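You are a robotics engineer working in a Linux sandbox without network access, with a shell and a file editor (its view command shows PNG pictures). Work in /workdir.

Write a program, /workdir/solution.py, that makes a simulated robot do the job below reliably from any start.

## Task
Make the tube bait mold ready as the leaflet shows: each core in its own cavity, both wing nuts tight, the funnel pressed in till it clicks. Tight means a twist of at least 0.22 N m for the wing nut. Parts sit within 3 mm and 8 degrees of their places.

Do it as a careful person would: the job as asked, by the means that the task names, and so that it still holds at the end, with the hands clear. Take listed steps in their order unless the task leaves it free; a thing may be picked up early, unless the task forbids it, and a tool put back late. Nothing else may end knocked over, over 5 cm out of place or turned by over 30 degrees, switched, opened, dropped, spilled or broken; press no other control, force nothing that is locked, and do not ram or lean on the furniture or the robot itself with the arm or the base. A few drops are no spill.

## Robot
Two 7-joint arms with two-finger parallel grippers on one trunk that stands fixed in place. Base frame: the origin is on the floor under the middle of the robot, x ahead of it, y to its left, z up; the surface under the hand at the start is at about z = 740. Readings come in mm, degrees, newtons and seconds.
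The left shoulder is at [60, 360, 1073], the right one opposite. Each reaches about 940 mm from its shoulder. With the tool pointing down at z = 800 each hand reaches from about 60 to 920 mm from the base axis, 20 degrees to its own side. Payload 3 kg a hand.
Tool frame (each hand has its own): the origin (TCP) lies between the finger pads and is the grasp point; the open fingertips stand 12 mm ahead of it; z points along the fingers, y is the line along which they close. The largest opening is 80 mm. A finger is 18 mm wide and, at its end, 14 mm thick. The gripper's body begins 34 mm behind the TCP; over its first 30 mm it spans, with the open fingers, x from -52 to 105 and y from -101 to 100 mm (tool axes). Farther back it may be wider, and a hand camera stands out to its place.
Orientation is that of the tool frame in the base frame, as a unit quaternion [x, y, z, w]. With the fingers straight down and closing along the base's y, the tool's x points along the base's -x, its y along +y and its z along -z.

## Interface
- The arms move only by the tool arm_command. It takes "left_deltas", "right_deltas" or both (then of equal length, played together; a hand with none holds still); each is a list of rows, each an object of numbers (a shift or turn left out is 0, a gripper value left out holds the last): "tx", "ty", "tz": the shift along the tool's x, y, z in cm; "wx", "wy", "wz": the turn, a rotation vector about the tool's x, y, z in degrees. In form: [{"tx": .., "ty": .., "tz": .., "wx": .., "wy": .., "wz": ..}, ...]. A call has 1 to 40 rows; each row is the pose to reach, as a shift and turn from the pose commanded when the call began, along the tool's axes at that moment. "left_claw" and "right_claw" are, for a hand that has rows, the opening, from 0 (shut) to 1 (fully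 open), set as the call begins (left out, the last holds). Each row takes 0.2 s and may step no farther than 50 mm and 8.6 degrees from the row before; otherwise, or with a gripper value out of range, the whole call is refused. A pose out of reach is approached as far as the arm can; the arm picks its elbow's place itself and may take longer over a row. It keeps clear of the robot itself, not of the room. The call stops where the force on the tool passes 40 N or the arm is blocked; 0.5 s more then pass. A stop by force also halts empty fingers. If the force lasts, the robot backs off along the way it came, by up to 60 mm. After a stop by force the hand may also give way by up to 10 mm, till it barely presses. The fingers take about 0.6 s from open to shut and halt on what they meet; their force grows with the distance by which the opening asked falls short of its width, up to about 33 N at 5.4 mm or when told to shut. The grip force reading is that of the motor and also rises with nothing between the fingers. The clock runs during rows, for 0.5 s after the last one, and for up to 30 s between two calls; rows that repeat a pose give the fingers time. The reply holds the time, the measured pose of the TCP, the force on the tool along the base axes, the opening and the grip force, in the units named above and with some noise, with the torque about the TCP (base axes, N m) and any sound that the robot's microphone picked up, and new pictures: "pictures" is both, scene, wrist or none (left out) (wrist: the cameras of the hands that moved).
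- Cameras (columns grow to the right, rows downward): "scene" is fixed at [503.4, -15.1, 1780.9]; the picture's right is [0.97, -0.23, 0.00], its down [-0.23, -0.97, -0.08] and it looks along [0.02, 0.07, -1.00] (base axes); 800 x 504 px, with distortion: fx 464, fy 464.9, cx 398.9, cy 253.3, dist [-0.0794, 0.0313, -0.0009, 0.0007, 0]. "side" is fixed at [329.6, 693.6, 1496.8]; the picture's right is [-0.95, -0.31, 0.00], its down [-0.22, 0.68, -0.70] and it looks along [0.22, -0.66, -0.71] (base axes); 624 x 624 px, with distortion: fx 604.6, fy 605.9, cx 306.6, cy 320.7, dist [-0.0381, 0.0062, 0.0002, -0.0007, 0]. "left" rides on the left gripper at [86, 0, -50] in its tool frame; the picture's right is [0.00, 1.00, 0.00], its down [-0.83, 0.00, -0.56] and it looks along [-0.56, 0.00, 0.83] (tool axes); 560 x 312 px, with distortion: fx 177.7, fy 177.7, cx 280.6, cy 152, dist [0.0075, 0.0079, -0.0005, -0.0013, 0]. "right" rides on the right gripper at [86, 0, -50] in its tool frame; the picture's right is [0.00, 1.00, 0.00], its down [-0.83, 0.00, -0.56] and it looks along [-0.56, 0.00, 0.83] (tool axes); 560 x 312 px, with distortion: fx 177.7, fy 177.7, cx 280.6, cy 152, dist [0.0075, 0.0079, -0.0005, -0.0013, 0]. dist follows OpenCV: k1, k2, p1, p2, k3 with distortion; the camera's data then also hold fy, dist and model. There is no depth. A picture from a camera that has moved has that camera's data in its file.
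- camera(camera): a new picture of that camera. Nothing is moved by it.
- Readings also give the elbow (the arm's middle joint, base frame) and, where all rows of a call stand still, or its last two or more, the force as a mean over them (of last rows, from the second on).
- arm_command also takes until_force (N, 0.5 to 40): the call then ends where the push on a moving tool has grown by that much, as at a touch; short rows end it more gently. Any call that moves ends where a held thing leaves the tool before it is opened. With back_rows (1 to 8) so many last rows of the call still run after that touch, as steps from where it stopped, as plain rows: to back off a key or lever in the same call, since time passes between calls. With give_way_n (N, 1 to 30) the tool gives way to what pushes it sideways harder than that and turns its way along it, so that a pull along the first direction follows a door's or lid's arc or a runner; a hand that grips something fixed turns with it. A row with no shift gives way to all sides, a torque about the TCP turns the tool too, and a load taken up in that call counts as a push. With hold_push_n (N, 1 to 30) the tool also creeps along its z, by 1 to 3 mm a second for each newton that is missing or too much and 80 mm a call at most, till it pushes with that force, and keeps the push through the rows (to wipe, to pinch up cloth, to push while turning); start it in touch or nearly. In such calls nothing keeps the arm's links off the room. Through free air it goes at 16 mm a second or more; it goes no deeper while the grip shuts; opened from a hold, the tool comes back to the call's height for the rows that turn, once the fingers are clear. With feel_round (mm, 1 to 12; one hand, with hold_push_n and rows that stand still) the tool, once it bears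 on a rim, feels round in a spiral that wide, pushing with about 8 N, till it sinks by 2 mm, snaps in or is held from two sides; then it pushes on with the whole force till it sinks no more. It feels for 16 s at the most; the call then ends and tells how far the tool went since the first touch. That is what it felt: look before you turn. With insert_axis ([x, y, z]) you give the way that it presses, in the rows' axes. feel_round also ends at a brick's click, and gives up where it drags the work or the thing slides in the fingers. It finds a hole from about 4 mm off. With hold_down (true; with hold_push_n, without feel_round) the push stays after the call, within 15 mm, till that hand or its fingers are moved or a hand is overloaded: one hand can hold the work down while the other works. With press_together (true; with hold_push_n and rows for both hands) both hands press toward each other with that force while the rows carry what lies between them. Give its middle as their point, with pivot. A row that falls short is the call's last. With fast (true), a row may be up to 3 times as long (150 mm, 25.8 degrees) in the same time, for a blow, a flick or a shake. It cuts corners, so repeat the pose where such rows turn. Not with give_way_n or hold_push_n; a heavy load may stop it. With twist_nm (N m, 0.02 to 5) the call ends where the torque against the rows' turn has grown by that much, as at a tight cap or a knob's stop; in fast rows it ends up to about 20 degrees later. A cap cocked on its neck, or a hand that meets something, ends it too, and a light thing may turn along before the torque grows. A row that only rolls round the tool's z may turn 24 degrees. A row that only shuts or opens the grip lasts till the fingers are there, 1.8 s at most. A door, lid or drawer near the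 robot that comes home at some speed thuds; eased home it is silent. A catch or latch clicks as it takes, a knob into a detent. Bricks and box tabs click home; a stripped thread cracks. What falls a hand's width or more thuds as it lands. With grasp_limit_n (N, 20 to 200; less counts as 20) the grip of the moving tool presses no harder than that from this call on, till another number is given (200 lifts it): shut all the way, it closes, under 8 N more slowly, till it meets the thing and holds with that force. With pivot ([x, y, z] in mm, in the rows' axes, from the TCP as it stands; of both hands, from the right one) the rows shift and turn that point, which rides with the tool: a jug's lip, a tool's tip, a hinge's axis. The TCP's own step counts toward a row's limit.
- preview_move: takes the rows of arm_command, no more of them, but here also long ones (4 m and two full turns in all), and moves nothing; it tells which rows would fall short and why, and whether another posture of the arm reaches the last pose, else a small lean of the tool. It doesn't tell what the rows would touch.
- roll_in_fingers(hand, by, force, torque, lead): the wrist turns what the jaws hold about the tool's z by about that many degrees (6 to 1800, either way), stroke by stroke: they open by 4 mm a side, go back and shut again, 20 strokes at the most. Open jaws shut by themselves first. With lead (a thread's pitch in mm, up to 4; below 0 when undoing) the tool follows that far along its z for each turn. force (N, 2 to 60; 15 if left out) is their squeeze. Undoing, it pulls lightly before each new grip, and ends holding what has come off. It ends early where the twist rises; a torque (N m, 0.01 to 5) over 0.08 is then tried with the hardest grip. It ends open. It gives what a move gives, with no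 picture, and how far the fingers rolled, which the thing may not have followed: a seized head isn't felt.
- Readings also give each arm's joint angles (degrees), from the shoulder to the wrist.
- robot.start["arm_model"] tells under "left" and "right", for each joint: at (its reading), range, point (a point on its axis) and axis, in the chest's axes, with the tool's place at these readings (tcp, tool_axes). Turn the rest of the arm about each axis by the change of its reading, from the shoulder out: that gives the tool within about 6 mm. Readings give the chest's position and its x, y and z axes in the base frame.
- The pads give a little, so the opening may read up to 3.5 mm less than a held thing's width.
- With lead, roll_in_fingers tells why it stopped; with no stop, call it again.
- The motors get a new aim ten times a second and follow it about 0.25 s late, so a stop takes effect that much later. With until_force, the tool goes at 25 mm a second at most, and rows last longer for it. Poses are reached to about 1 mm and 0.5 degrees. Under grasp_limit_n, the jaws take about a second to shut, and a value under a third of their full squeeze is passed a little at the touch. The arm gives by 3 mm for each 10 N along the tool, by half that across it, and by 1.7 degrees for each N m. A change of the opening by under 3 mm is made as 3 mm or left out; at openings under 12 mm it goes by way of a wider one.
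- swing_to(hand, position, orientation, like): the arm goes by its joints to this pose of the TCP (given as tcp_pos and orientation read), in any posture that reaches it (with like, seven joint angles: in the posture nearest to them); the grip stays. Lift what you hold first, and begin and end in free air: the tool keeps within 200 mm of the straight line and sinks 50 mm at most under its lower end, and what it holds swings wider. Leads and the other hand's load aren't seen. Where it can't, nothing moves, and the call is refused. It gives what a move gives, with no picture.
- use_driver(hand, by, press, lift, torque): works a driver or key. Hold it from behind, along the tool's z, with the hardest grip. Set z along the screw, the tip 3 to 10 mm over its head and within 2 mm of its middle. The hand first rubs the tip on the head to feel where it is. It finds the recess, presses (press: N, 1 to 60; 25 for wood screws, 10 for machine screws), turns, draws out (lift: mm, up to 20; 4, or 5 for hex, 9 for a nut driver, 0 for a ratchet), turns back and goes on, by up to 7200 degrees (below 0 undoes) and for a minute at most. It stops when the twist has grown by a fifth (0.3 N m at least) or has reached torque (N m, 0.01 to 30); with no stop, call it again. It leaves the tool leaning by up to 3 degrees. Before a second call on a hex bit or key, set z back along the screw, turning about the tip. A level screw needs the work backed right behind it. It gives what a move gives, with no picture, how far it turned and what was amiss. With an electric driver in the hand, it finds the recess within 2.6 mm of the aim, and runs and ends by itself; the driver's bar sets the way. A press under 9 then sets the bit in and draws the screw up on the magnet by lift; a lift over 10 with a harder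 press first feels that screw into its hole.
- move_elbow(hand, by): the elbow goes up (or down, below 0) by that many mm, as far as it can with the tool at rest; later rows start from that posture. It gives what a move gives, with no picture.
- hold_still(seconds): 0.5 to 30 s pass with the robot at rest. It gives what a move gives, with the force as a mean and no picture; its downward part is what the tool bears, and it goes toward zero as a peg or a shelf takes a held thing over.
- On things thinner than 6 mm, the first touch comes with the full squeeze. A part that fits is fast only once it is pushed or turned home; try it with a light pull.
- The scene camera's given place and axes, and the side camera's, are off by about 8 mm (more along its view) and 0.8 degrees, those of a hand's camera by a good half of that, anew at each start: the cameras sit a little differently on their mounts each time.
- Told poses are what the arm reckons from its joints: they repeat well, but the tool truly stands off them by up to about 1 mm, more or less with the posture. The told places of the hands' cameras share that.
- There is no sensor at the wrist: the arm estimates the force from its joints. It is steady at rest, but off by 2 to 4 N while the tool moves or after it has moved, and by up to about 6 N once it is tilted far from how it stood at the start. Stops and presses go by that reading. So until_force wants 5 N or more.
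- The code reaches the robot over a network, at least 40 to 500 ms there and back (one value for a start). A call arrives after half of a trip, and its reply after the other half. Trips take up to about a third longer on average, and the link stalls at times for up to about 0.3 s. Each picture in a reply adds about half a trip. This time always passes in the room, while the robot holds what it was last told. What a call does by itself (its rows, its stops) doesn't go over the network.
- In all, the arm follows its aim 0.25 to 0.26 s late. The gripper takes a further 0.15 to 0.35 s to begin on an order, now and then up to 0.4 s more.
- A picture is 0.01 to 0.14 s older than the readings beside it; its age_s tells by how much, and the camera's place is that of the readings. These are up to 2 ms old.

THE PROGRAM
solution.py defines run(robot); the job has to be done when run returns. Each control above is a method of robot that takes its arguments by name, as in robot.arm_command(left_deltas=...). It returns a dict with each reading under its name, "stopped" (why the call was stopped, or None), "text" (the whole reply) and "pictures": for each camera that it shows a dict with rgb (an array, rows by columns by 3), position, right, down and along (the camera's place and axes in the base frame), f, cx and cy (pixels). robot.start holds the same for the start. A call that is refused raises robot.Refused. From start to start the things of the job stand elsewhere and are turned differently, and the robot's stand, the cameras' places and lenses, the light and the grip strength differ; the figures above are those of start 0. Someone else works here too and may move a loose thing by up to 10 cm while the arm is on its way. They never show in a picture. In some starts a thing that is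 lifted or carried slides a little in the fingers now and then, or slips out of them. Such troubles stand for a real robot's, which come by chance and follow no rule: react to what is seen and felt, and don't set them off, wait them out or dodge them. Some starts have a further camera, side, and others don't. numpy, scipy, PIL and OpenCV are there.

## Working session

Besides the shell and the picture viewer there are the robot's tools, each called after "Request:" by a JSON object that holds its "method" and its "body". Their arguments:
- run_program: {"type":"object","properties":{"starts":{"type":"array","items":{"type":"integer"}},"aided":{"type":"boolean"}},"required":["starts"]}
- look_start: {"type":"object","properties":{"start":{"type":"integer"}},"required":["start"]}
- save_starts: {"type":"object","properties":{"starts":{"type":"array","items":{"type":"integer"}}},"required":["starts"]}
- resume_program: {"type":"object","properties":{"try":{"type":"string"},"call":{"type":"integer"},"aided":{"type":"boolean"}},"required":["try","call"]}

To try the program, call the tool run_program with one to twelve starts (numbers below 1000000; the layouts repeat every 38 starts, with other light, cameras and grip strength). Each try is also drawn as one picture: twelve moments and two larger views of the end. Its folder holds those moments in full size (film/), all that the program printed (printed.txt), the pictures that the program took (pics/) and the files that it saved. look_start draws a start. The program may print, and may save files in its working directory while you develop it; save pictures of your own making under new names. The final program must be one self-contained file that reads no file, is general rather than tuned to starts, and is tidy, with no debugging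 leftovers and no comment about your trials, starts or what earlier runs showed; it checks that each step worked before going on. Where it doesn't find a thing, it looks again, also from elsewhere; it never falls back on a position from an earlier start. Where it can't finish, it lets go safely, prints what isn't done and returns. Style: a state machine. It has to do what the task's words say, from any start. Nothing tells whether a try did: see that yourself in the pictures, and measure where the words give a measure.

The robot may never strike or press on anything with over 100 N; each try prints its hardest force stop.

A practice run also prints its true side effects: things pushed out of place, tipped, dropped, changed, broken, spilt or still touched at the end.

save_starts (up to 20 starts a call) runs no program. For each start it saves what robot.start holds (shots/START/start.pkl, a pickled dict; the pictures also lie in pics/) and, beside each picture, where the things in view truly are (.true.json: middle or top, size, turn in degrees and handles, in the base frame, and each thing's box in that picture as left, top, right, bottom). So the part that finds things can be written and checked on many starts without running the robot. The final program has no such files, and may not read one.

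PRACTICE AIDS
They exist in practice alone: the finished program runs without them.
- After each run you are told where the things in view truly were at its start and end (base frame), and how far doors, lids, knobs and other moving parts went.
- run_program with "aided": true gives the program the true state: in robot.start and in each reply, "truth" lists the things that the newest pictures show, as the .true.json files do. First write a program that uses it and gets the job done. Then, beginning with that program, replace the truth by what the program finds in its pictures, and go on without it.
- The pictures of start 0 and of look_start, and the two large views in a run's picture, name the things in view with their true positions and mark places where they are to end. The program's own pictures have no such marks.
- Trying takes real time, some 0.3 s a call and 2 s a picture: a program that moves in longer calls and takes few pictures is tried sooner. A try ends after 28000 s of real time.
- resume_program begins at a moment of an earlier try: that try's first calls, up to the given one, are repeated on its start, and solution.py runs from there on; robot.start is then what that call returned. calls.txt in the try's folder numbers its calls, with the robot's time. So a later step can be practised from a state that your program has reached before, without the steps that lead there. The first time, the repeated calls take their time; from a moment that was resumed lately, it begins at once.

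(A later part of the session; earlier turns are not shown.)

```bash
cd /workdir && sed -n 560,1060p solution.py
```

```text
def trace(shape, where, view):
    seen, bounding = shape.outline(spot(inverse(where), view.frame[:3, 3]))
    points = carry(where, shape.points[seen])
    pixels, slopes = view.slopes(points)
    spans = np.einsum('ni,nij->nj', shape.spans[seen] @ where[:3, :3].T, slopes)
    outward = np.einsum('ni,nij->nj', (shape.lefts[seen] + shape.rights[seen]) @ where[:3, :3].T, slopes)
    normals = unit(spans[:, ::-1] * (1, -1))
    normals *= np.where(np.sum(normals * outward, 1) < 0, -1, 1)[:, None]
    fields = points, pixels, slopes, normals, np.linalg.norm(spans, axis=1), bounding, shape.paints[seen]
    keep = sample(view.free, pixels[None])[0] > 0.99 if len(seen) else []
    return Trace(*(field[keep] for field in fields))


def support(line, view, shifts=np.zeros((1, 3))):
    """For each shift of an outline, whole or point by point: how many pixels lie on edges and bound its paint."""
    if not len(line.points):
        return np.zeros(shifts.shape[-2])
    nx, ny = line.normals.T
    doubled = np.column_stack([nx * nx - ny * ny, 2 * nx * ny]) * line.lengths[:, None]
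    pixels = line.pixels[:, None] + shifts @ line.slopes
    total = np.einsum('nsk,nk->s', sample(view.edges(), pixels), doubled)
    for paint in set(line.paints[line.bounding]) - {''}:
        own = line.bounding & (line.paints == paint)
        inside, outside = (sample(view.paint(paint), pixels[own] + step * line.normals[own, None])
                           for step in (-1.5, 1.8))
        total += line.lengths[own] @ (inside - outside)
    return total


def edge_offsets(line, view, reach):
    """How far along its normal each outline point has to go to meet an edge, and that edge's weight."""
    steps = np.arange(-reach - 0.5, reach + 0.75, 0.5)
    pixels = line.pixels[:, None] + steps[:, None] * line.normals[:, None]
    along_x, along_y = (sample(gradient, pixels) for gradient in view.gradients())
    nx, ny = line.normals.T[:, :, None, None]
    across = np.linalg.norm(along_x * nx + along_y * ny, axis=2)
    along = np.linalg.norm(along_y * nx - along_x * ny, axis=2)
    before, middle, after = across[:, :-2], across[:, 1:-1], across[:, 2:]
    strength = np.clip(across - along, 0, None)[:, 1:-1] * (middle >= np.maximum(before, after))
    strength = strength / (strength + 0.08) * (sample(view.free, pixels)[:, 1:-1] > 0.99)
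    best = np.argmax(strength * np.exp(-0.7 * (steps[1:-1] / reach) ** 2), 1)
    before, middle, after, strength = (a[np.arange(len(best)), best] for a in (before, middle, after, strength))
    fraction = np.clip(0.5 * (before - after) / np.minimum(before - 2 * middle + after, -1e-6), -0.5, 0.5)
    return steps[best + 1] + 0.5 * fraction, strength


MOUNT_PLAY = np.array([4, 4, 4, 0.5, 0.5, 0.5])


def refine(shape, where, views, play, basis=None, reaches=(4, 3, 2, 2), cameras=()):
    """Moves a shape till its outline lies on the pictures' edges.

    play is how far it may be off along and about the axes of basis. The mounts of the
    given cameras are fitted along with it.
    """
    basis = pose(where[:3, 3]) if basis is None else basis
    local = inverse(basis) @ where
    stiffness = np.concatenate([play] + [MOUNT_PLAY] * len(cameras)) ** -2.0
    state = np.concatenate([np.zeros(6)] + [camera.mount_error for camera in cameras])
    for reach in reaches:
        rows, offsets, weights = [np.zeros((0, len(state)))], [[]], [[]]
        for view in views:
            line = trace(shape, where, view)
            if len(line.points) < 4:
                continue
            offset, strength = edge_offsets(line, view, reach)
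            pull = np.einsum('nij,nj->ni', line.slopes, line.normals)
            row = np.zeros((len(pull), len(state)))
            row[:, :6] = leverage(pull, line.points, basis[:3, 3] + basis[:3, :3] @ state[:3], basis[:3, :3])
            if view.camera in cameras:
                first = 6 + 6 * cameras.index(view.camera)
                row[:, first:first + 6] = -leverage(pull, line.points, view.frame[:3, 3], view.frame[:3, :3])
            rows.append(row)
            offsets.append(offset)
            weights.append(strength * line.lengths / 2)
        rows, offsets, weights = np.vstack(rows), np.concatenate(offsets), np.concatenate(weights)
        change = np.zeros(len(state))
        for tolerance in (reach, reach / 2, reach / 3.5):
            trust = weights / (1 + ((offsets - rows @ change) / tolerance) ** 2) ** 2
            change = np.linalg.solve(rows.T @ (trust[:, None] * rows) + np.diag(stiffness),
                                     rows.T @ (trust * offsets) - stiffness * state)
        state += change
        where = basis @ pose(state[:3], turn(state[3:6])) @ local
        for index, camera in enumerate(cameras):
            camera.mount_error = state[6 + 6 * index:12 + 6 * index].copy()
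    return where


def leverage(pull, points, pivot, axes):
    """Pixels that outline points move for each mm along, and each degree about, the axes."""
    return np.hstack([pull @ axes, np.radians(np.cross(points - pivot, pull) @ axes)])


# ---------------------------------------------------------------- finding things

CELL = 2.0
CHART_CORNER = np.array([100.0, -850.0])
CHART_SIZE = (560, 850)
ABSENT, FAINT, CLEAR, SURE = 0.17, 0.3, 0.42, 0.75


@dataclass(eq=False)
class Thing:
    kind: Kind
    pose: np.ndarray
    quality: float = 0.0
    score: float = 0.0

    @property
    def centre(self):
        return self.kind.centre(self.pose)

    @property
    def solids(self):
        return [carry(self.pose, corners) for corners, _ in self.kind.shape.solids]


def chart_places():
    return grid(*map(np.arange, CHART_SIZE)).reshape(*CHART_SIZE, 2) * CELL + CHART_CORNER


def cell_of(xy):
    return np.clip(np.round((np.asarray(xy)[..., :2] - CHART_CORNER) / CELL).astype(int), 0, np.array(CHART_SIZE) - 1)


def look_up(chart, xy):
    cells = cell_of(xy)
    return chart[cells[..., 0], cells[..., 1]]


def heights(solids):
    """A chart of the highest top over each place of the table."""
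    chart = np.full(CHART_SIZE, TABLE, np.float32)
    for corners in sorted(solids, key=lambda corners: corners[:, 2].max()):
        outline = np.round((corners[:, 1::-1] - CHART_CORNER[::-1]) / CELL * 8).astype(np.int32)
        cv2.fillConvexPoly(chart, cv2.convexHull(outline), float(corners[:, 2].max()), shift=3)
    return chart


def disc(radius):
    return cv2.getStructuringElement(cv2.MORPH_ELLIPSE, (2 * round(radius / CELL) + 1,) * 2)


class Mosaic:
    """Views laid onto a chart of the table at given heights."""

    def __init__(self, views, level):
        strips = np.array_split(np.dstack([chart_places(), np.broadcast_to(level, CHART_SIZE)]), 8)
        self.views, self.pixels, self.sharpness = views, [], []
        for view in views:
            pixels = [np.clip(view.project(strip), -9, 9999).round().astype(np.int16) for strip in strips]
            self.pixels.append(np.vstack(pixels))
            distance = np.vstack([np.linalg.norm(strip - view.frame[:3, 3], axis=2) for strip in strips])
            self.sharpness.append(np.float16((300 / distance) ** 3))

    def chart(self, paint, known=(), whole=False):
        """How much of a paint the views agree on at each place, leaving out known things."""
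        total, weights = np.zeros(CHART_SIZE, np.float32), np.full(CHART_SIZE, 0.02, np.float32)
        for view, pixels, sharpness in zip(self.views, self.pixels, self.sharpness):
            if whole:
                free = view.without([solid for thing in known for solid in thing.solids]).free
            else:
                free = view.free * view.besides(known).fresh
            free, painted = (cv2.remap(image, pixels, None, cv2.INTER_NEAREST) for image in (free, view.paint(paint)))
            total += free * sharpness * painted
            weights += free * sharpness
        return total / weights


def peaks(chart, count, apart):
    """The highest places of a chart that lie apart from each other, with their values."""
    chart = chart.copy()
    for _ in range(count):
        row, column = np.unravel_index(np.argmax(chart), chart.shape)
        yield np.array([row, column]) * CELL + CHART_CORNER, chart[row, column]
        cv2.circle(chart, (int(column), int(row)), round(apart / CELL), -9, -1)


def table_area(mosaic):
    """The chart's cells that belong to the green table top."""
    green = cv2.morphologyEx((mosaic.chart('table') > 0.6).astype(np.uint8), cv2.MORPH_OPEN, disc(12))
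    patches = cv2.findContours(green, cv2.RETR_EXTERNAL, cv2.CHAIN_APPROX_SIMPLE)[0]
    area = np.zeros(CHART_SIZE, np.uint8)
    if patches:
        cv2.fillConvexPoly(area, cv2.convexHull(max(patches, key=cv2.contourArea)), 1)
    return area


def slabs(inside, around, area, size, yaws, count, open_back=False):
    """Places and yaws where a rectangle of one chart lies in a frame of the other."""
    half = np.array(size) / 2
    reach = np.arange(-round(np.hypot(*half) / CELL) - 10, round(np.hypot(*half) / CELL) + 11) * CELL
    offsets = grid(reach, reach).reshape(len(reach), len(reach), 2)
    responses = []
    for yaw in yaws:
        local = offsets @ turn(yaw * Z)[:2, :2]
        margin = (np.abs(local) - half).max(2)
        frame = (margin > 2) & (margin < 14) & ~(open_back & (local[..., 1] > half[1]))
        body, frame = (mask.astype(np.float32) / mask.sum() for mask in (margin < 0, frame))
        responses.append(cv2.filter2D(inside, -1, body) * (cv2.filter2D(around, -1, frame) + 0.1))
    best = np.argmax(responses, 0)
    return [(place, yaws[look_up(best, place)]) for place, _ in peaks(np.max(responses, 0) * area, count, 80)]


def judge(kind, where, views):
    lines = [trace(kind.shape, where, view) for view in views]
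    total = sum(support(line, view)[0] for line, view in zip(lines, views))
    length = sum(line.lengths.sum() for line in lines)
    return Thing(kind, where, total / (length + 20), total - 0.3 * length)


def locate(kind, place, level, views, reach, yaws=None, rests=None):
    """The resting pose within reach of a place that the views bear out best."""
    steps = np.linspace(-reach, reach, 2 * min(round(reach / 1.3), 9) + 1)
    shifts = grid(steps, steps, (0,))
    guesses = []
    for rest in rests or kind.rests:
        for yaw in np.arange(0, max(rest.period, 1), 15) if yaws is None else yaws:
            where = kind.resting(rest, *place[:2], level, yaw)
            lines = [trace(kind.shape, where, view) for view in views]
            scores = sum(support(line, view, shifts) - 0.3 * line.lengths.sum() for line, view in zip(lines, views))
            guesses.append((scores.max(), pose(shifts[scores.argmax()]) @ where, yaw, rest))
    found = []
    for _, where, yaw, rest in sorted(guesses, key=lambda guess: -guess[0])[:5]:
        play = 4, 4, 0.4, 0.1, rest.roll + 0.1, 10 if rest.period else 0.1
        where = refine(kind.shape, where, views, play, pose(kind.centre(where), turn(yaw * Z)), (3, 2, 2))
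        found.append(judge(kind, where, views))
    return max(found, key=lambda thing: thing.score)


def settled(kind, where, views):
    """The match near a pose, which may be off in every way."""
    return judge(kind, refine(kind.shape, where, views, (3, 3, 4, 10, 10, 10), pose(kind.centre(where))), views)


def blob_middle(kind, place, level, views):
    """The point over a place at which the views agree on a patch of a kind's paint."""
    reach, rise = (40, 70) if kind is LID else (14, 26)
    levels = np.arange(TABLE + 4, level + rise, 2)
    points = grid(*[np.arange(-reach, reach + 1, 2) + middle for middle in place[:2]], levels)
    total = np.zeros(len(points))
    for view in views:
        blur = 6 * view.focus[0] / math.dist(view.frame[:3, 3], points.mean(0))
        patches = cv2.GaussianBlur(view.paint(kind.blob[0]) * view.free, (0, 0), blur)
        total += np.log(0.1 + sample(patches, view.project(points.reshape(-1, len(levels), 3))).ravel())
    return points[total.argmax()]


def locate_leaning(kind, place, level, views):
    """The pose near a place, in any attitude, that the views bear out best."""
    rng = np.random.default_rng(0)

    def improved(where, spread):
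        pivot = spot(where, kind.blob[1])
        shifts, turns = rng.normal(0, spread, (2, 250, 3)) * np.array([2.5, 6])[:, None, None]
        scores = 0
        for view in views:
            line = trace(kind.shape, where, view)
            moves = shifts + np.cross(np.radians(turns), line.points[:, None] - pivot)
            scores = scores + support(line, view, moves) - 0.3 * line.lengths.sum()
        best = scores.argmax()
        return scores[best], pose(pivot + shifts[best], turn(turns[best])) @ pose(-pivot) @ where

    guesses = pose(blob_middle(kind, place, level, views), kind.attitudes) @ pose(-kind.blob[1])
    for spread, count in (1, 60), (0.6, 20), (0.3, 8):
        ranked = sorted((improved(where, spread) for where in guesses), key=lambda guess: -guess[0])
        guesses = [where for _, where in ranked[:count]]
    return max((settled(kind, where, views) for where in guesses), key=lambda thing: thing.score)


def levels_near(floor, place):
    return {look_up(floor, place[:2] + step) for step in grid((-12, 0, 12), (-12, 0, 12))}


def locate_resting(thing, level, views):
    yaws = heading(thing.pose) + grid((0, 180), (-4, -2, 0, 2, 4)).sum(1) if thing.kind.radius > 60 else None
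    return locate(thing.kind, thing.centre, level, views, 11, yaws)


def locate_again(thing, floor, views):
    """A thing that is known roughly, from close views. It may lean on something, most readily on a step."""
    kind, level = thing.kind, look_up(floor, thing.centre)
    resting = locate_resting(thing, level, views)
    found = [settled(kind, where, views) for where in (resting.pose, thing.pose)]
    if max(match.quality for match in found + [resting]) < SURE:
        found.append(locate_leaning(kind, spot(thing.pose, kind.blob[1]), level, views))
    leaning = max(found, key=lambda match: match.score)
    leaning.pose[2, 3] += max(TABLE - np.vstack(leaning.solids)[:, 2].min(), 0)
    margin = 0.05 if len(levels_near(floor, thing.centre)) > 1 else 0.15
    return leaning if leaning.quality > resting.quality + margin else resting


def best_views(views, point, count):
    """The nearest views that show a point."""
    showing = [view for view in views if sample(view.free, view.project(np.reshape(point, (1, 1, 3))))[0, 0] > 0.99]
    return sorted(showing, key=lambda view: np.linalg.norm(view.frame[:3, 3] - point))[:count]


def find_leaflet(mosaic, area):
    """The leaflet, by the strip of paper at its foot with bare table before it."""
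    table, found = mosaic.chart('table'), []
    paper = np.minimum(2 * mosaic.chart('paper'), 1 - table)
    for place, yaw in slabs(paper, table, cv2.dilate(area, disc(40)), (420, 24), np.arange(-134, -45, 4), 6, True):
        if all(match.quality < SURE for match in found):
            found.append(locate(LEAFLET, place, TABLE, mosaic.views, 22, yaw + np.arange(-6, 7, 2)))
    return max(found, key=lambda thing: thing.quality)


def find_slab(kind, mosaic, area, known):
    """The best match for a flat, oblong kind of thing."""
    size, found = np.ptp(kind.shape.solids[0][0], axis=0)[:2], []
    if kind is MOLD:
        size = np.ptp(kind.shape.solids[1][0], axis=0)[:2]
    inside = mosaic.chart(kind.paint, known, whole=True)
    for place, yaw in slabs(inside, mosaic.chart('table'), area, size, np.arange(0, 180, 10), 3):
        yaws = [yaw + flip + step for flip in np.arange(0, kind.rests[0].period, 180) for step in range(-9, 10, 3)]
        near = best_views(mosaic.views, np.append(place, TABLE), 4) or mosaic.views
        found.append(locate(kind, place, TABLE, near, 14, yaws))
    return max(found, key=lambda thing: thing.quality)


def find_lid(mosaic, area, known):
    """The upper half, lying flat or else leaning, in which case it is found by its knob."""
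    lid = find_slab(LID, mosaic, area, known)
    if lid.quality < SURE:
        knobs = cv2.GaussianBlur(Mosaic(mosaic.views, TABLE + 50).chart('knob', known) * area, (0, 0), 8 / CELL)
        for place, _ in peaks(knobs, 4, 50):
            near = best_views(mosaic.views, np.append(place, TABLE + 50), 4)
            if near and lid.quality < SURE:
                lid = max(lid, locate_leaning(LID, place, TABLE + PLATE, near), key=lambda thing: thing.quality)
    return lid


def find_parts(kind, count, mosaic, area, floor, known):
    """Matches for a small kind of thing, one at each of the so many strongest patches of its paint."""
    chart = cv2.GaussianBlur(mosaic.chart(kind.paint, known) * area, (0, 0), (3 if kind is PIN else 5) / CELL)
    for place, value in peaks(chart, count, 18 if kind is PIN else 22):
        level = look_up(floor, place)
        near = best_views(mosaic.views, np.append(place, level + 8), 3)
        if value > 0.08 and near:
            near = [view.besides(known) for view in near] if kind is PIN else near
            found, levels = [locate(kind, place, level, near, 8)], levels_near(floor, place)
            if kind is PIN and len(levels) > 1:
                found.append(locate_leaning(kind, place, max(levels), near))
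            yield max(found, key=lambda thing: thing.score)


def shows_through(thing, behind, where, views):
    """How plainly those edges of a shape show that a thing before it ought to hide."""
    total = length = 0
    for view in views:
        line = trace(behind, where, view)
        if len(line.points):
            hidden = sample(cv2.erode(view.cover(thing.solids), np.ones((3, 3), np.uint8)), line.pixels[None])[0] > 0
            line = Trace(*(field[hidden] for field in vars(line).values()))
            total, length = total + support(line, view)[0], length + line.lengths.sum()
    return total / (length + 3)


def locate_held(kind, where, view):
    """A held thing, which may have slid down a little or turned between the pads."""
    drops = np.outer(np.arange(-8, 3, 2), Z)
    drop = drops[np.argmax(support(trace(kind.shape, where, view), view, drops) * (1 - 0.02 * np.abs(drops[:, 2])))]
    closing = view.tool[:3, 1]
    across = unit(np.cross(closing, Z))
    basis = pose(view.tool[:3, 3] + drop, np.column_stack([across, closing, np.cross(across, closing)]))
    return judge(kind, refine(kind.shape, pose(drop) @ where, [view], (0.6, 0.4, 0.7, 0.7, 3, 1.5), basis), [view])


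# ---------------------------------------------------------------- the arms

DOWN = np.diag([-1.0, 1.0, -1.0])
WIDE = 80.0
FULL_STRETCH = 0.996


def tool_axes(yaw, pitch=0):
    """Fingers down, turned by yaw; pitch raises the camera's side."""
    return turn(np.multiply.outer(yaw, Z)) @ DOWN @ turn(np.multiply.outer(pitch, Y))


def lean_of(where):
    """The level rotation vector that tips the fingers from straight down to where they point."""
    pointing = where[..., :3, 2]
    return unit(np.cross(-Z, pointing)) * angle_between(-Z, pointing)[..., None]


def backed_off(where, height):
    """The tool as nearly straight above as it can be without shifting along the fingers' closing line."""
    return pose(np.multiply.outer(height, unit(Z - where[2, 1] * where[:3, 1]))) @ where


def line_to(start, goal, step, turn_step=6.0):
    """Evenly spaced poses from just after start to goal."""
    shift, spin = goal[:3, 3] - start[:3, 3], turn_vector(goal[:3, :3] @ start[:3, :3].T)
    count = max(1, math.ceil(np.linalg.norm(shift) / step), math.ceil(np.linalg.norm(spin) / turn_step))
    shares = np.arange(1, count + 1)[:, None] / count
    return list(pose(start[:3, 3] + shares * shift, turn(shares * spin) @ start[:3, :3]))


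class Chain:
    """An arm's joints, to tell beforehand what it reaches and where its links will be."""

    def __init__(self, model, chest):
        self.at, self.limits = np.array(model['at']), np.array(model['range'])
        self.points = carry(chest, np.array(model['point']))
        self.axes = unit(np.array(model['axis'])) @ chest[:3, :3].T
        self.tool = chest @ pose(model['tcp'], np.array(model['tool_axes']).T)
        self.shoulder = self.points[0]
        self.sense = np.sign(self.axes[0, 2])

    def bearing(self, position):
        return np.degrees(np.arctan2(position[..., 1] - self.shoulder[1], position[..., 0] - self.shoulder[0]))

    def middle_yaw(self, position):
        return self.bearing(position) - self.sense * self.limits[6].mean()

    def yaw_of(self, where):
        """The tool's yaw, counted within the sweep of the last joint."""
        level = turn(-lean_of(where)) @ where[..., :3, :3] @ DOWN
        middle = self.middle_yaw(where[..., :3, 3])
        return middle + wrap(heading(level) - middle)

    def stretch(self, goals):
        """The share of their length to which upper arm and forearm have to stretch."""
        elbow, wrist = self.points[3:5]
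        hand, shoulder = spot(inverse(self.tool), wrist), spot(inverse(goals), self.shoulder)
        across = np.linalg.norm(shoulder[..., :2], axis=-1) - np.linalg.norm(hand[:2])
        length = math.dist(self.shoulder, elbow) + math.dist(elbow, wrist)
        return np.hypot(across, shoulder[..., 2] - hand[2]) / length

    def forward(self, angles):
        moved, points, axes = pose(np.zeros((len(angles), 3))), [], []
        for point, axis, change in zip(self.points, self.axes, (angles - self.at).T):
            points.append(spot(moved, point))
            axes.append(moved[:, :3, :3] @ axis)
            spin = turn(change[:, None] * axis)
            moved = moved @ pose(point - spin @ point, spin)
        return moved @ self.tool, np.stack(points, 1), np.stack(axes, 1)

    def upright(self, goals):
        """Joint angles with the elbow up that bring the tool near each goal."""
        bearing = self.bearing(goals[:, :3, 3])
        angles = np.tile([0.0, 30, 0, 95, 0, 55, 0], (len(goals), 1))
        angles[:, 0], angles[:, 6] = self.sense * bearing, self.sense * (bearing - self.yaw_of(goals))
        return angles

    def solve(self, goals):
        """For each goal: how strained the posture is (infinite out of reach), and the joints' places and axes."""
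        angles = self.upright(goals)
        for _ in range(14):
            tool, points, axes = self.forward(angles)
            spin = turn_vector(goals[:, :3, :3] @ np.swapaxes(tool[:, :3, :3], 1, 2))
            error = np.hstack([goals[:, :3, 3] - tool[:, :3, 3], 4 * spin])
            effect = np.dstack([np.radians(np.cross(axes, tool[:, None, :3, 3] - points)), 4 * axes])
            damped = np.swapaxes(effect, 1, 2) @ effect + 0.05 * np.eye(6)
            step = (effect @ np.linalg.solve(damped, error[..., None]))[..., 0]
            angles += step * 20 / np.maximum(np.abs(step).max(1, keepdims=True), 20)
        room = np.minimum(angles - self.limits[:, 0], self.limits[:, 1] - angles).min(1)
        room = np.minimum(room, 174 - np.abs(self.yaw_of(goals) - self.middle_yaw(goals[:, :3, 3])))
        stretch = self.stretch(goals)
        strain = np.clip(1 - room / 30, 0, None) ** 2 + 3 * np.clip((stretch - 0.9) * 10, 0, None) ** 4
        strain += np.clip(np.abs(angles[:, 4]) / 60 - 0.5, 0, None) ** 2
        reached = (np.abs(error).max(1) < 4) & (room > 6) & (stretch < FULL_STRETCH)
        return np.where(reached, strain, np.inf), points, axes


class Arm:
    """One arm with its gripper and camera. Moves are given as poses in the base frame."""

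    def __init__(self, robot, side):
        self.robot, self.side, self.reply = robot, side, robot.start
        chest = pose(robot.start['chest position'], np.array(robot.start['chest axes']).T)
        self.chain = Chain(robot.start['arm_model'][side], chest)
        self.camera = Camera(robot.start['pictures'][side], self.pose)
        self.outward = np.sign(self.chain.shoulder[1])
        self.park = pose(self.chain.shoulder * (1, 1, 0) + (340, 130 * self.outward, TABLE + 290), DOWN)
        self.mold, self.first_views = None, []
        self.clicked = False

    def read(self, name):
        return self.reply[f'{self.side}_{name}']

    @property
    def pose(self):
        return pose(self.read('tcp_pos'), Rotation.from_quat(self.read('orientation')).as_matrix())

    @property
    def opening(self):
        return self.read('grip_width')

    @property
    def swivel(self):
        """How far the elbow has drifted to the side, as it does when the hand turns."""
        return abs(self.read('joint angles')[2])

    def raise_elbow(self):
        self.reply = self.robot.move_elbow(hand=self.side, by=300)

    def swing_to_park(self):
```

```bash
cd /workdir && sed -n 1060,1540p solution.py
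```

```text
    def swing_to_park(self):
        quaternion = Rotation.from_matrix(self.park[:3, :3]).as_quat()
        posture = self.chain.upright(self.park[None])[0]
        self.reply = self.robot.swing_to(hand=self.side, position=self.park[:3, 3].tolist(),
                                         orientation=quaternion.tolist(), like=posture.tolist())

    def rows(self, poses):
        steps = inverse(self.pose) @ np.array(poses)
        values = np.hstack([steps[:, :3, 3] / 10, turn_vector(steps[:, :3, :3])])
        return [dict(zip(('tx', 'ty', 'tz', 'wx', 'wy', 'wz'), map(float, row))) for row in values]

    def command(self, poses, opening=None, **options):
        options[f'{self.side}_deltas'] = self.rows(poses)
        if opening is not None:
            options[f'{self.side}_claw'] = float(np.clip(opening / WIDE, 0, 1))
        self.reply = self.robot.arm_command(**options)
        self.clicked |= any(line.startswith('heard') and ('snap' in line or 'click' in line)
                            for line in self.reply['text'].splitlines())
        return not self.reply['stopped']

    def follow(self, poses):
        """Goes through closely spaced poses; False if it was stopped or fell short."""
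        for first in range(0, len(poses), 24):
            piece = poses[first:first + 24]
            for rest in piece, piece[-1:]:
                if not self.command(line_to(self.pose, rest[0], 45, 8) + rest[1:]):
                    return False
                miss = np.linalg.norm(self.pose[:3, 3] - piece[-1][:3, 3])
                if miss < 2.5:
                    break
            if miss > 6:
                return False
        return True

    def slide(self, goal, step):
        return self.follow(line_to(self.pose, goal, step))

    def lower(self, poses, force):
        """Goes through poses till it touches something."""
        for first in range(0, len(poses), 36):
            piece = line_to(self.pose, poses[first], 45, 8) + list(poses[first + 1:first + 36])
            if not self.command(piece, until_force=force):
                break

    def feel_in(self, width, force):
        self.command([self.pose] * 2, hold_push_n=force, feel_round=width, insert_axis=(-self.pose[2, :3]).tolist())

    def roll(self, yaw, step, advance=0.0, **options):
        """Turns the upright tool about its own axis to a yaw, advancing along it; False if it was stopped."""
        angle = float(self.chain.yaw_of(self.pose) - yaw)
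        count = max(1, math.ceil(abs(angle) / step))
        options[f'{self.side}_deltas'] = [{'wz': angle * k / count, 'tz': advance / 10 * k / count}
                                          for k in range(1, count + 1)]
        self.reply = self.robot.arm_command(**options)
        return not self.reply['stopped']

    def twist(self):
        """The mean torque about the vertical that the tool bears at rest."""
        readings = []
        for _ in range(3):
            self.command([self.pose])
            readings.append(self.read('wrist_torque')[2])
        return np.mean(readings)

    def grip(self, opening):
        self.command([self.pose] * 2, opening)

    def look(self):
        self.command([self.pose] * 2, pictures='wrist')
        return View(self.reply['pictures'][self.side], self.camera, self.pose, self.opening)

    def between(self, start, goal, step):
        """Poses from just after start to goal that turn the way the wrist can."""
        ends = np.array([start, goal])
        places, leans, yaws = ends[:, :3, 3], lean_of(ends), self.chain.yaw_of(ends)
        spin = np.hypot(yaws[1] - yaws[0], np.linalg.norm(leans[1] - leans[0]))
        count = max(1, math.ceil(np.linalg.norm(places[1] - places[0]) / step), math.ceil(spin / 6))
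        places, leans, yaws = (np.linspace(*values, count + 1)[1:] for values in (places, leans, yaws))
        return list(pose(places, turn(leans) @ tool_axes(yaws)))


# ---------------------------------------------------------------- room to move

def spaced(low, high, step):
    return np.linspace(low, high, max(2, math.ceil((high - low) / step) + 1))


def box_faces(lows, highs, step):
    points = grid(*[spaced(low, high, step) for low, high in zip(lows, highs)])
    return points[(np.isclose(points, lows) | np.isclose(points, highs)).any(1)]


def finger_points(narrowest, widest):
    """Points of the space that the fingers sweep between two openings."""
    layers = [grid(spaced(-half, half, 4.5), spaced(narrowest / 2, widest / 2 + thick, 4.5), (z,))
              for z, half, thick in ((12, 9, 14), (5, 9, 15), (-3, 9, 16), (-14, 10, 20), (-26, 11, 25))]
    return np.vstack([layer * (1, side, 1) for layer in layers for side in (1, -1)])


BODY_POINTS = np.vstack([
    grid(spaced(-20, 20, 14), spaced(-101, 101, 14), (-34,)),
    *(grid((-half, half), spaced(-101, 101, 14), (z,)) for z, half in ((-48, 24), (-65, 28), (-83, 32), (-106, 48))),
    grid((-51, -38), (-18, -6, 6, 18), (-41.5, -59, -77)),
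    grid(spaced(50, 87, 13), (-18, -6, 6, 18), (-41.5,)),
    grid((105,), (-18, -6, 6, 18), (-59, -80)),
])
WRIST_BALL = lathe([(18, -52), (37, -39), (50, -19)])[::2]
LEAFLET_STAND = np.array([(x, y, z) for x in (-210, 210) for y, z in ((0, -5), (134, 265), (193, -5))])
LEAFLET_PLANES = ConvexHull(LEAFLET_STAND).equations


class Room:
    """The space that the things on the table leave to a hand, above a least height."""

    def __init__(self, things, least=TABLE):
        self.leaflets = [thing for thing in things if thing.kind is LEAFLET]
        solids = [solid for thing in things if thing.kind is not LEAFLET for solid in thing.solids]
        self.tops = heights(solids).clip(least)
        self.near, self.wide = cv2.dilate(self.tops, disc(2.5)), cv2.dilate(self.tops, disc(10))

    @staticmethod
    def sunk(chart, poses, points):
        placed = carry(poses, points)
        return (look_up(chart, placed) - placed[..., 2]).max(-1)

    def depth(self, poses, narrowest, widest):
        """How far each pose would have to rise for the hand to be clear; below 0 it is clear."""
        return np.maximum(self.sunk(self.near, poses, finger_points(narrowest, widest)) + 0.6,
                          self.sunk(self.wide, poses, BODY_POINTS) + 2.5)

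    def leaflet_gap(self, points):
        gaps = [(carry(inverse(thing.pose), points) @ LEAFLET_PLANES[:, :3].T + LEAFLET_PLANES[:, 3]).max(-1)
                for thing in self.leaflets]
        return np.min(gaps + [np.full(points.shape[:-1], 1000.0)], 0)

    def hand_gap(self, poses, opening, load=np.zeros((0, 3))):
        """The room that a hand and its load have to spare before the leaflet."""
        tips = np.vstack([finger_points(opening, opening)[::3], load])
        return np.minimum(self.leaflet_gap(carry(poses, tips)).min(1),
                          self.leaflet_gap(carry(poses, BODY_POINTS[::2])).min(1) - 7)

    def strain(self, arm, poses, opening, load=np.zeros((0, 3))):
        """The strain of each pose for an arm; infinite out of reach, or where the arm would meet something."""
        if not len(poses):
            return np.zeros(0)
        strain, joints, axes = arm.chain.solve(poses)
        forearm = joints[:, [4]] + np.array([0, 0.25, 0.5])[:, None] * (joints[:, [3]] - joints[:, [4]])
        links = np.hstack([carry(poses, grid((0,), (0,), (-125, -170, -215, -250))), forearm])
        housing = np.hstack([joints[:, [5]] + aside * axes[:, [5]] + WRIST_BALL for aside in (0, 42, 85)])
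        gap = np.min([self.hand_gap(poses, opening, load), self.leaflet_gap(links).min(1) - 69,
                      (housing[..., 2] - look_up(self.wide, housing)).min(1)], 0)
        return np.where(gap > 0, strain + np.clip(1 - gap / 23, 0, None), np.inf)

    def route(self, arm, start, goal, opening, held=None):
        """Poses that lead up, across over everything and down to the goal; None if there is no way."""
        load = np.zeros((0, 3)) if held is None else carry(held.pose, held.kind.skin)
        body = np.vstack([BODY_POINTS, finger_points(arm.opening, arm.opening), finger_points(opening, opening), load])
        step = 30 if held is None else 22
        for pull, upright in (0, 0), (50, 0), (0, 1), (110, 0), (190, 0), (110, 1):
            stops = [pose(end[:3, 3] - np.clip(end[0, 3] - 380, 0, pull) * X,
                          turn(-upright * lean_of(end)) @ end[:3, :3]) for end in (start, goal)]
            stops = [start] + stops + [goal]
            across = np.array([start] + [where for a, b in zip(stops, stops[1:]) if not np.allclose(a, b)
                                         for where in arm.between(a, b, step)])
            lift = self.sunk(np.maximum(self.wide, TABLE + 40), across, body) + (9 if held else 16)
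            across[:, 2, 3] = np.maximum(across[:, 2, 3], (across[:, 2, 3] + lift).max())
            climb, descent = line_to(start, across[0], 14), line_to(across[-1], goal, 12)
            if np.isfinite(self.strain(arm, across[min(2, len(across) - 1):], opening, load[::4])).all():
                return climb + list(across) + [across[-1]] + descent
        return None

    def viewpoints(self, arm, target, distance, best_pitch):
        """Tool poses from which the camera has a target in plain view, and how awkward each one is."""
        yaw, pitch, below, farther = grid(range(-180, 180, 20), (-35, -17, 0, 18), (0, 0.25), (1, 1.3, 1.7)).T
        axes, mount = tool_axes(yaw, pitch), arm.camera.mount
        rays = unit(mount[:3, 2] + below[:, None] * mount[:3, 1]) * (distance * farther)[:, None]
        poses = pose(target - (axes @ (mount[:3, 3] + rays)[..., None])[..., 0], axes)
        sight = target + unit(spot(poses, mount[:3, 3]) - target)[:, None] * np.arange(30, distance, 4)[:, None]
        hidden = (look_up(self.tops, sight) > sight[..., 2]).any(1) | (self.leaflet_gap(sight) < 3).any(1)
        strain = np.full(len(poses), np.inf)
        clear = self.depth(poses, WIDE, WIDE) < -10
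        strain[clear] = self.strain(arm, poses[clear], WIDE)
        return poses, strain + 3 * hidden + below + 3 * (farther - 1) + np.abs(pitch - best_pitch) / 30


# ---------------------------------------------------------------- plans

BACK_OFF = 35.0
LET_FALL = 5.0
MOVE_COST = 1.5
POOR_COST = 6.5
SURE_LEAN = 47.5


@dataclass
class Plan:
    """One move of a thing: by which arm and grasp, from which tool pose, to which pose of the thing."""
    arm: Arm
    grasp: Grasp
    pick: np.ndarray
    cost: float
    goal: np.ndarray = None
    seats: bool = False


def awkwardness(room, arm, poses, grasps, limit=400):
    """How awkward each tool pose is with its grasp; infinite where it cannot be taken."""
    lean, slant = np.linalg.norm(lean_of(poses), axis=1), np.abs(poses[:, 2, 1])
    possible = (lean < 53) & (slant < 0.34) & (arm.chain.stretch(poses) < FULL_STRETCH)
    cost = np.where(possible, (lean / 45) ** 2 + 2 * slant, np.inf)
    widths = np.array([grasp.width for grasp in grasps])
    for width in np.unique(widths):
        same = np.flatnonzero((widths == width) & np.isfinite(cost))
        for rows in (same[first:first + 500] for first in range(0, len(same), 500)):
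            clear = (room.depth(poses[rows], width, width + GAPE) < 0) & (room.hand_gap(poses[rows], width + GAPE) > 0)
            cost[rows] += np.where(clear, 0.5 * (room.depth(poses[rows], width, width + GAPE + 12) > 0), np.inf)
    cost += [grasp.cost for grasp in grasps]
    rows = np.flatnonzero(np.isfinite(cost))
    rows = np.random.default_rng(0).permutation(rows)
    rows = rows[np.argsort(cost[rows] // 1.0, kind='stable')]
    cost[rows[limit:]] = np.inf
    rows = rows[:limit]
    for width in np.unique(widths[rows]):
        same = rows[widths[rows] == width]
        cost[same] += room.strain(arm, poses[same], width + GAPE)
        same = same[np.isfinite(cost[same])]
        cost[same] += 0.3 * room.strain(arm, raised(poses[same], BACK_OFF + 10), width + GAPE)
    return cost


def easiest(room, arm, places, grasps):
    """For each grasp: the cost of the easiest of the places, and that place."""
    poses = places[:, None] @ np.array([grasp.tool for grasp in grasps])
    cost = awkwardness(room, arm, poses.reshape(-1, 4, 4), grasps * len(places)).reshape(len(places), -1)
    return cost.min(0), places[cost.argmin(0)]


def lies_flat(kind, where):
    """A lying nut rocks on its hub, so that a wing tip may be as low as the table."""
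    return kind is NUT and abs(where[2, 2]) < 0.5


def levelled(kind, where):
    """A lying nut is grasped as if its wings lay level."""
    if not lies_flat(kind, where):
        return where
    return where @ pose(axes=turn(-np.degrees(np.arctan(where[2, 0] / where[2, 1])) * Z))


def set_down_poses(kind, goals, tools):
    """The goals tipped a little toward an upright hand, no farther than the thing falls back by itself."""
    lean = lean_of(goals @ tools)
    ease = np.clip(np.linalg.norm(lean, axis=-1, keepdims=True) - 30, 0, kind.settles)
    tipped = pose(goals[..., :3, 3], turn(-unit(lean) * ease) @ goals[..., :3, :3])
    tipped[..., 2, 3] += (carry(goals, kind.shape.corners)[..., 2].min(-1)
                          - carry(tipped, kind.shape.corners)[..., 2].min(-1))
    return tipped


class Planner:
    """Finds the next move that brings a thing to its seat, by way of the table where one move will not do."""

    def __init__(self, kind, arms, room, area, seat, rng):
        self.kind, self.arms, self.room, self.area, self.rng = kind, arms, room, area, rng
        self.seats = seat @ (spins(24) if kind is NUT else kind.twins)

    def plan(self, where, favourite=None, jitter=0.0, fewest=0, patient=True):
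        """The cheapest next move. It keeps to the favourite arm if it can; jitter varies the choice of grasp.

        fewest moves have to come before the seating one; if patient, one more is made where that is easier.
        """
        def bias(arm):
            return self.rng.uniform(0, jitter) + 1.2 * (favourite not in (None, arm))

        found = []
        for moves in range(fewest, 4):
            if not found or patient and moves == found[0][0] + 1 and found[0][1].cost > MOVE_COST * moves:
                found += [(moves, plan) for plan in self.search(levelled(self.kind, where), moves, bias)[:1]]
        if found:
            return min((plan for _, plan in found), key=lambda plan: plan.cost)
        return self.shift(where, self.picks(where[None], self.kind.loose_grasps(where), bias))

    def shift(self, where, picks):
        """The easiest way to put it in a roomy place, lying as it did."""
        foot = carry(where, self.kind.shape.corners)[:, 2].min()
        shifts = self.stopovers(picks, [pose(np.append(-self.kind.centre(where)[:2], -foot)) @ where])
        return next(filter(self.passable, sorted(shifts, key=lambda plan: plan.cost)), None)

    def search(self, where, moves, bias=lambda arm: 0):
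        """The best first moves after which the thing is seated in so many more, costed with those."""
        kind = self.kind
        picks = self.picks(where @ kind.twins, [grasp for grasp in kind.grasps if moves or grasp.seats], bias)
        if not moves:
            plans = sorted(self.seatings(picks), key=lambda plan: plan.cost)
            return list(itertools.islice(filter(self.passable, plans[:12]), 1))
        attitudes = [kind.resting(rest, 0, 0, 0, 0) for rest in kind.rests if rest.moves == moves - 1]
        plans = sorted(self.stopovers(picks, attitudes, LET_FALL * (moves > 1)), key=lambda plan: plan.cost)
        plans = plans[:(12, 16, 4)[moves - 1]]
        whole = (replace(plan, cost=plan.cost + MOVE_COST + after.cost)
                 for plan in filter(self.passable, plans) for after in self.search(plan.goal, moves - 1)[:1])
        return sorted(itertools.islice(whole, 4 - moves), key=lambda plan: plan.cost)

    def passable(self, plan):
        """Whether the arm finds its way to the thing, and on with it."""
        put = raised(plan.goal @ plan.grasp.tool, BACK_OFF / 2)
        held = Thing(self.kind, inverse(plan.grasp.tool))
        return (self.room.route(plan.arm, plan.pick, put, plan.grasp.width, held)
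                and self.room.route(plan.arm, plan.arm.park, raised(plan.pick, BACK_OFF), plan.grasp.width + GAPE))

    def picks(self, places, grasps, bias):
        found = []
        for arm in self.arms if grasps else ():
            costs, chosen = easiest(self.room, arm, places, grasps)
            tools = chosen @ np.array([grasp.tool for grasp in grasps])
            costs += np.linalg.norm(lean_of(tools), axis=1) > SURE_LEAN
            found += [Plan(arm, grasp, tool, cost + bias(arm))
                      for grasp, tool, cost in zip(grasps, tools, costs) if np.isfinite(cost)]
        return found

    def seatings(self, picks):
        for arm in self.arms:
            own = [pick for pick in picks if pick.arm is arm]
            if own:
                costs, goals = easiest(self.room, arm, self.seats, [pick.grasp for pick in own])
                yield from (replace(pick, goal=goal, seats=True, cost=pick.cost + cost)
                            for pick, cost, goal in zip(own, costs, goals) if np.isfinite(cost))

    def free_places(self, origin):
        """Roomy places on the table, near the seat, the arms and where the thing comes from."""
        places = grid(*[np.arange(0, size, 5) for size in CHART_SIZE]) * CELL + CHART_CORNER
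        bare = cv2.distanceTransform((self.room.tops <= TABLE).astype(np.uint8), cv2.DIST_L2, 5) * CELL
        inland = cv2.distanceTransform(self.area, cv2.DIST_L2, 5) * CELL
        gap = np.minimum(look_up(bare, places), self.room.leaflet_gap(np.insert(places, 2, TABLE + 60, 1)) - 20)
        gap = np.minimum(gap, look_up(inland, places) * 1.5 - 40) - self.kind.radius
        reach = np.max([np.linalg.norm(places - arm.chain.shoulder[:2], axis=1) for arm in self.arms], 0)
        merit = np.minimum(gap, 100) - 0.12 * np.linalg.norm(places - origin[:2], axis=1)
        merit -= 0.3 * np.clip(reach - 720, 0, None) + 0.1 * np.linalg.norm(places - self.seats[0, :2, 3], axis=1)
        merit = np.where(gap > 12, merit + self.rng.uniform(0, 8, len(merit)), -np.inf)
        for _ in range(5):
            place = places[merit.argmax()]
            if np.isfinite(merit.max()):
                yield place
            merit[np.linalg.norm(places - place, axis=1) < 90] = -np.inf

    def stopovers(self, picks, attitudes, fall=0):
        """For each roomy place, arm and attitude: the easiest ways to put the thing there, or let it fall so far."""
        if not picks:
            return
        for rank, place in enumerate(self.free_places(picks[0].pick[:3, 3])):
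            for arm, attitude in itertools.product(self.arms, attitudes):
                own = [pick for pick in picks if pick.arm is arm]
                if not own:
                    continue
                goals = np.repeat(pose(np.append(place, TABLE)) @ spins(12) @ attitude, len(own), 0)
                plans = own * 12
                tools = np.array([plan.grasp.tool for plan in plans])
                eased = set_down_poses(self.kind, goals, tools)
                costs = awkwardness(self.room, arm, raised(eased @ tools, fall), [plan.grasp for plan in plans], 200)
                costs += [plan.cost for plan in plans]
                costs += 0.25 * rank + angle_between(eased[:, :3, 2], goals[:, :3, 2]) / 20
                by_yaw = costs.reshape(12, -1)
                for row in sorted((third + by_yaw[third:third + 4].min(1).argmin() for third in (0, 4, 8))):
                    best = row * len(own) + by_yaw[row].argmin()
                    if np.isfinite(costs[best]):
                        yield replace(plans[best], goal=goals[best], cost=costs[best])


# ---------------------------------------------------------------- the job

THREAD = 7.0
TIGHT = 0.45
SETBACKS = 12


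class Setback(Exception):
    """A step did not turn out as it should."""


def require(condition, otherwise):
    if not condition:
        raise Setback(otherwise)


@dataclass(eq=False)
class Task:
    """A thing to be put in. seat is in the mold's frame; from rim above it on, the thing is in its hole."""
    name: str
    kind: Kind
    seat: np.ndarray
    rim: float
    sitting: Thing = None
    fastened: bool = False
    moves: int = 0
    setbacks: int = 0

    @property
    def done(self):
        return self.sitting is not None and (self.fastened or self.kind not in (NUT, FUNNEL))

    @cached_property
    def showing(self):
        """Its kind, cut down to what sticks out of the mold."""
        return self.kind if self.kind in (LID, NUT) else replace(self.kind, shape=self.kind.shape.above(self.rim))

    def sighted(self, mold, views):
        """The thing as the views show it in its seat, or None if they do not."""
        kind, seat = self.showing, mold @ self.seat
        guesses = seat[None]
        if kind is NUT:
            guesses = np.vstack([raised(seat, -depth) @ spins(24)[:12] for depth in (0, THREAD / 2, THREAD)])
        guess = max(guesses, key=lambda where: judge(kind, where, views).score)
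        seen = judge(kind, refine(kind.shape, guess, views, (1, 1, 1.5, 2, 2, 5), pose(kind.centre(guess))), views)
        off, tilt = np.linalg.norm(seen.centre - kind.centre(guess)), angle_between(seen.pose[:3, 2], Z)
        if self.kind is PIN and shows_through(seen, MOLD.shape, mold, views) > 0.45:
            return None
        return seen if seen.quality > kind.plain and off < 2.5 and tilt < (1.5 if kind is LID else 8) else None


def leaflet_steps():
    tasks = [Task(kind.name, kind, pose((*pocket, PLATE - 8)), 8) for kind, pocket in zip(CORES, POCKETS)]
    orders = 'first', 'second'
    tasks += [Task(f'{order} dowel pin', PIN, pose((*hole, PLATE - 11)), 11) for order, hole in zip(orders, DOWELS)]
    tasks += [Task(LID.name, LID, pose(PLATE * Z), 28)]
    tasks += [Task(f'{order} wing nut', NUT, pose((*stud, LID_TOP + THREAD)), 5) for order, stud in zip(orders, STUDS)]
    return tasks + [Task(FUNNEL.name, FUNNEL, pose((*SPRUE, LID_TOP - 9)), 9)]


class State(Enum):
    EXPLORE = auto()
    SURVEY = auto()
    CALIBRATE = auto()
    FIND = auto()
    CHOOSE = auto()
    INSPECT = auto()
    PICK = auto()
    CARRY = auto()
    SET_DOWN = auto()
    SEAT = auto()
    CHECK = auto()
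    TIGHTEN = auto()
    PRESS = auto()
    REVIEW = auto()
    RECOVER = auto()
    LEAVE = auto()
    END = auto()


class Job:
    """The state machine. Each state is the method of its name, which returns the next state or raises Setback."""

    def __init__(self, robot):
        self.robot, self.rng = robot, np.random.default_rng(0)
        self.arms = [Arm(robot, 'left'), Arm(robot, 'right')]
        self.tasks = leaflet_steps()
        self.task = self.tasks[0]
        self.area = self.leaflet = self.mold = self.rack = None
        self.views, self.loose, self.doubted = [], [], []
        self.thing = self.plan = self.held = self.lost_at = None
        self.reviewed = False

    def run(self):
        state = State.EXPLORE
        while state is not State.END:
            try:
                state = getattr(self, state.name.lower())()
            except (Setback, self.robot.Refused) as setback:
                print(f'{self.task.name}: {setback}')
                self.task.setbacks += 1
                state = State.RECOVER if self.task.setbacks < SETBACKS + 4 else State.END
        undone = [task.name for task in self.tasks if not task.done]
        print(f'Not done: {", ".join(undone)}.' if undone else 'The mold is ready.')

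    # ------------------------------------------------------------ what is known

    @property
    def unrest(self):
        """How much to vary the ways of looking and grasping: the more, the more has gone wrong."""
        return min(self.task.setbacks, 3)

    def sticking_out(self):
```

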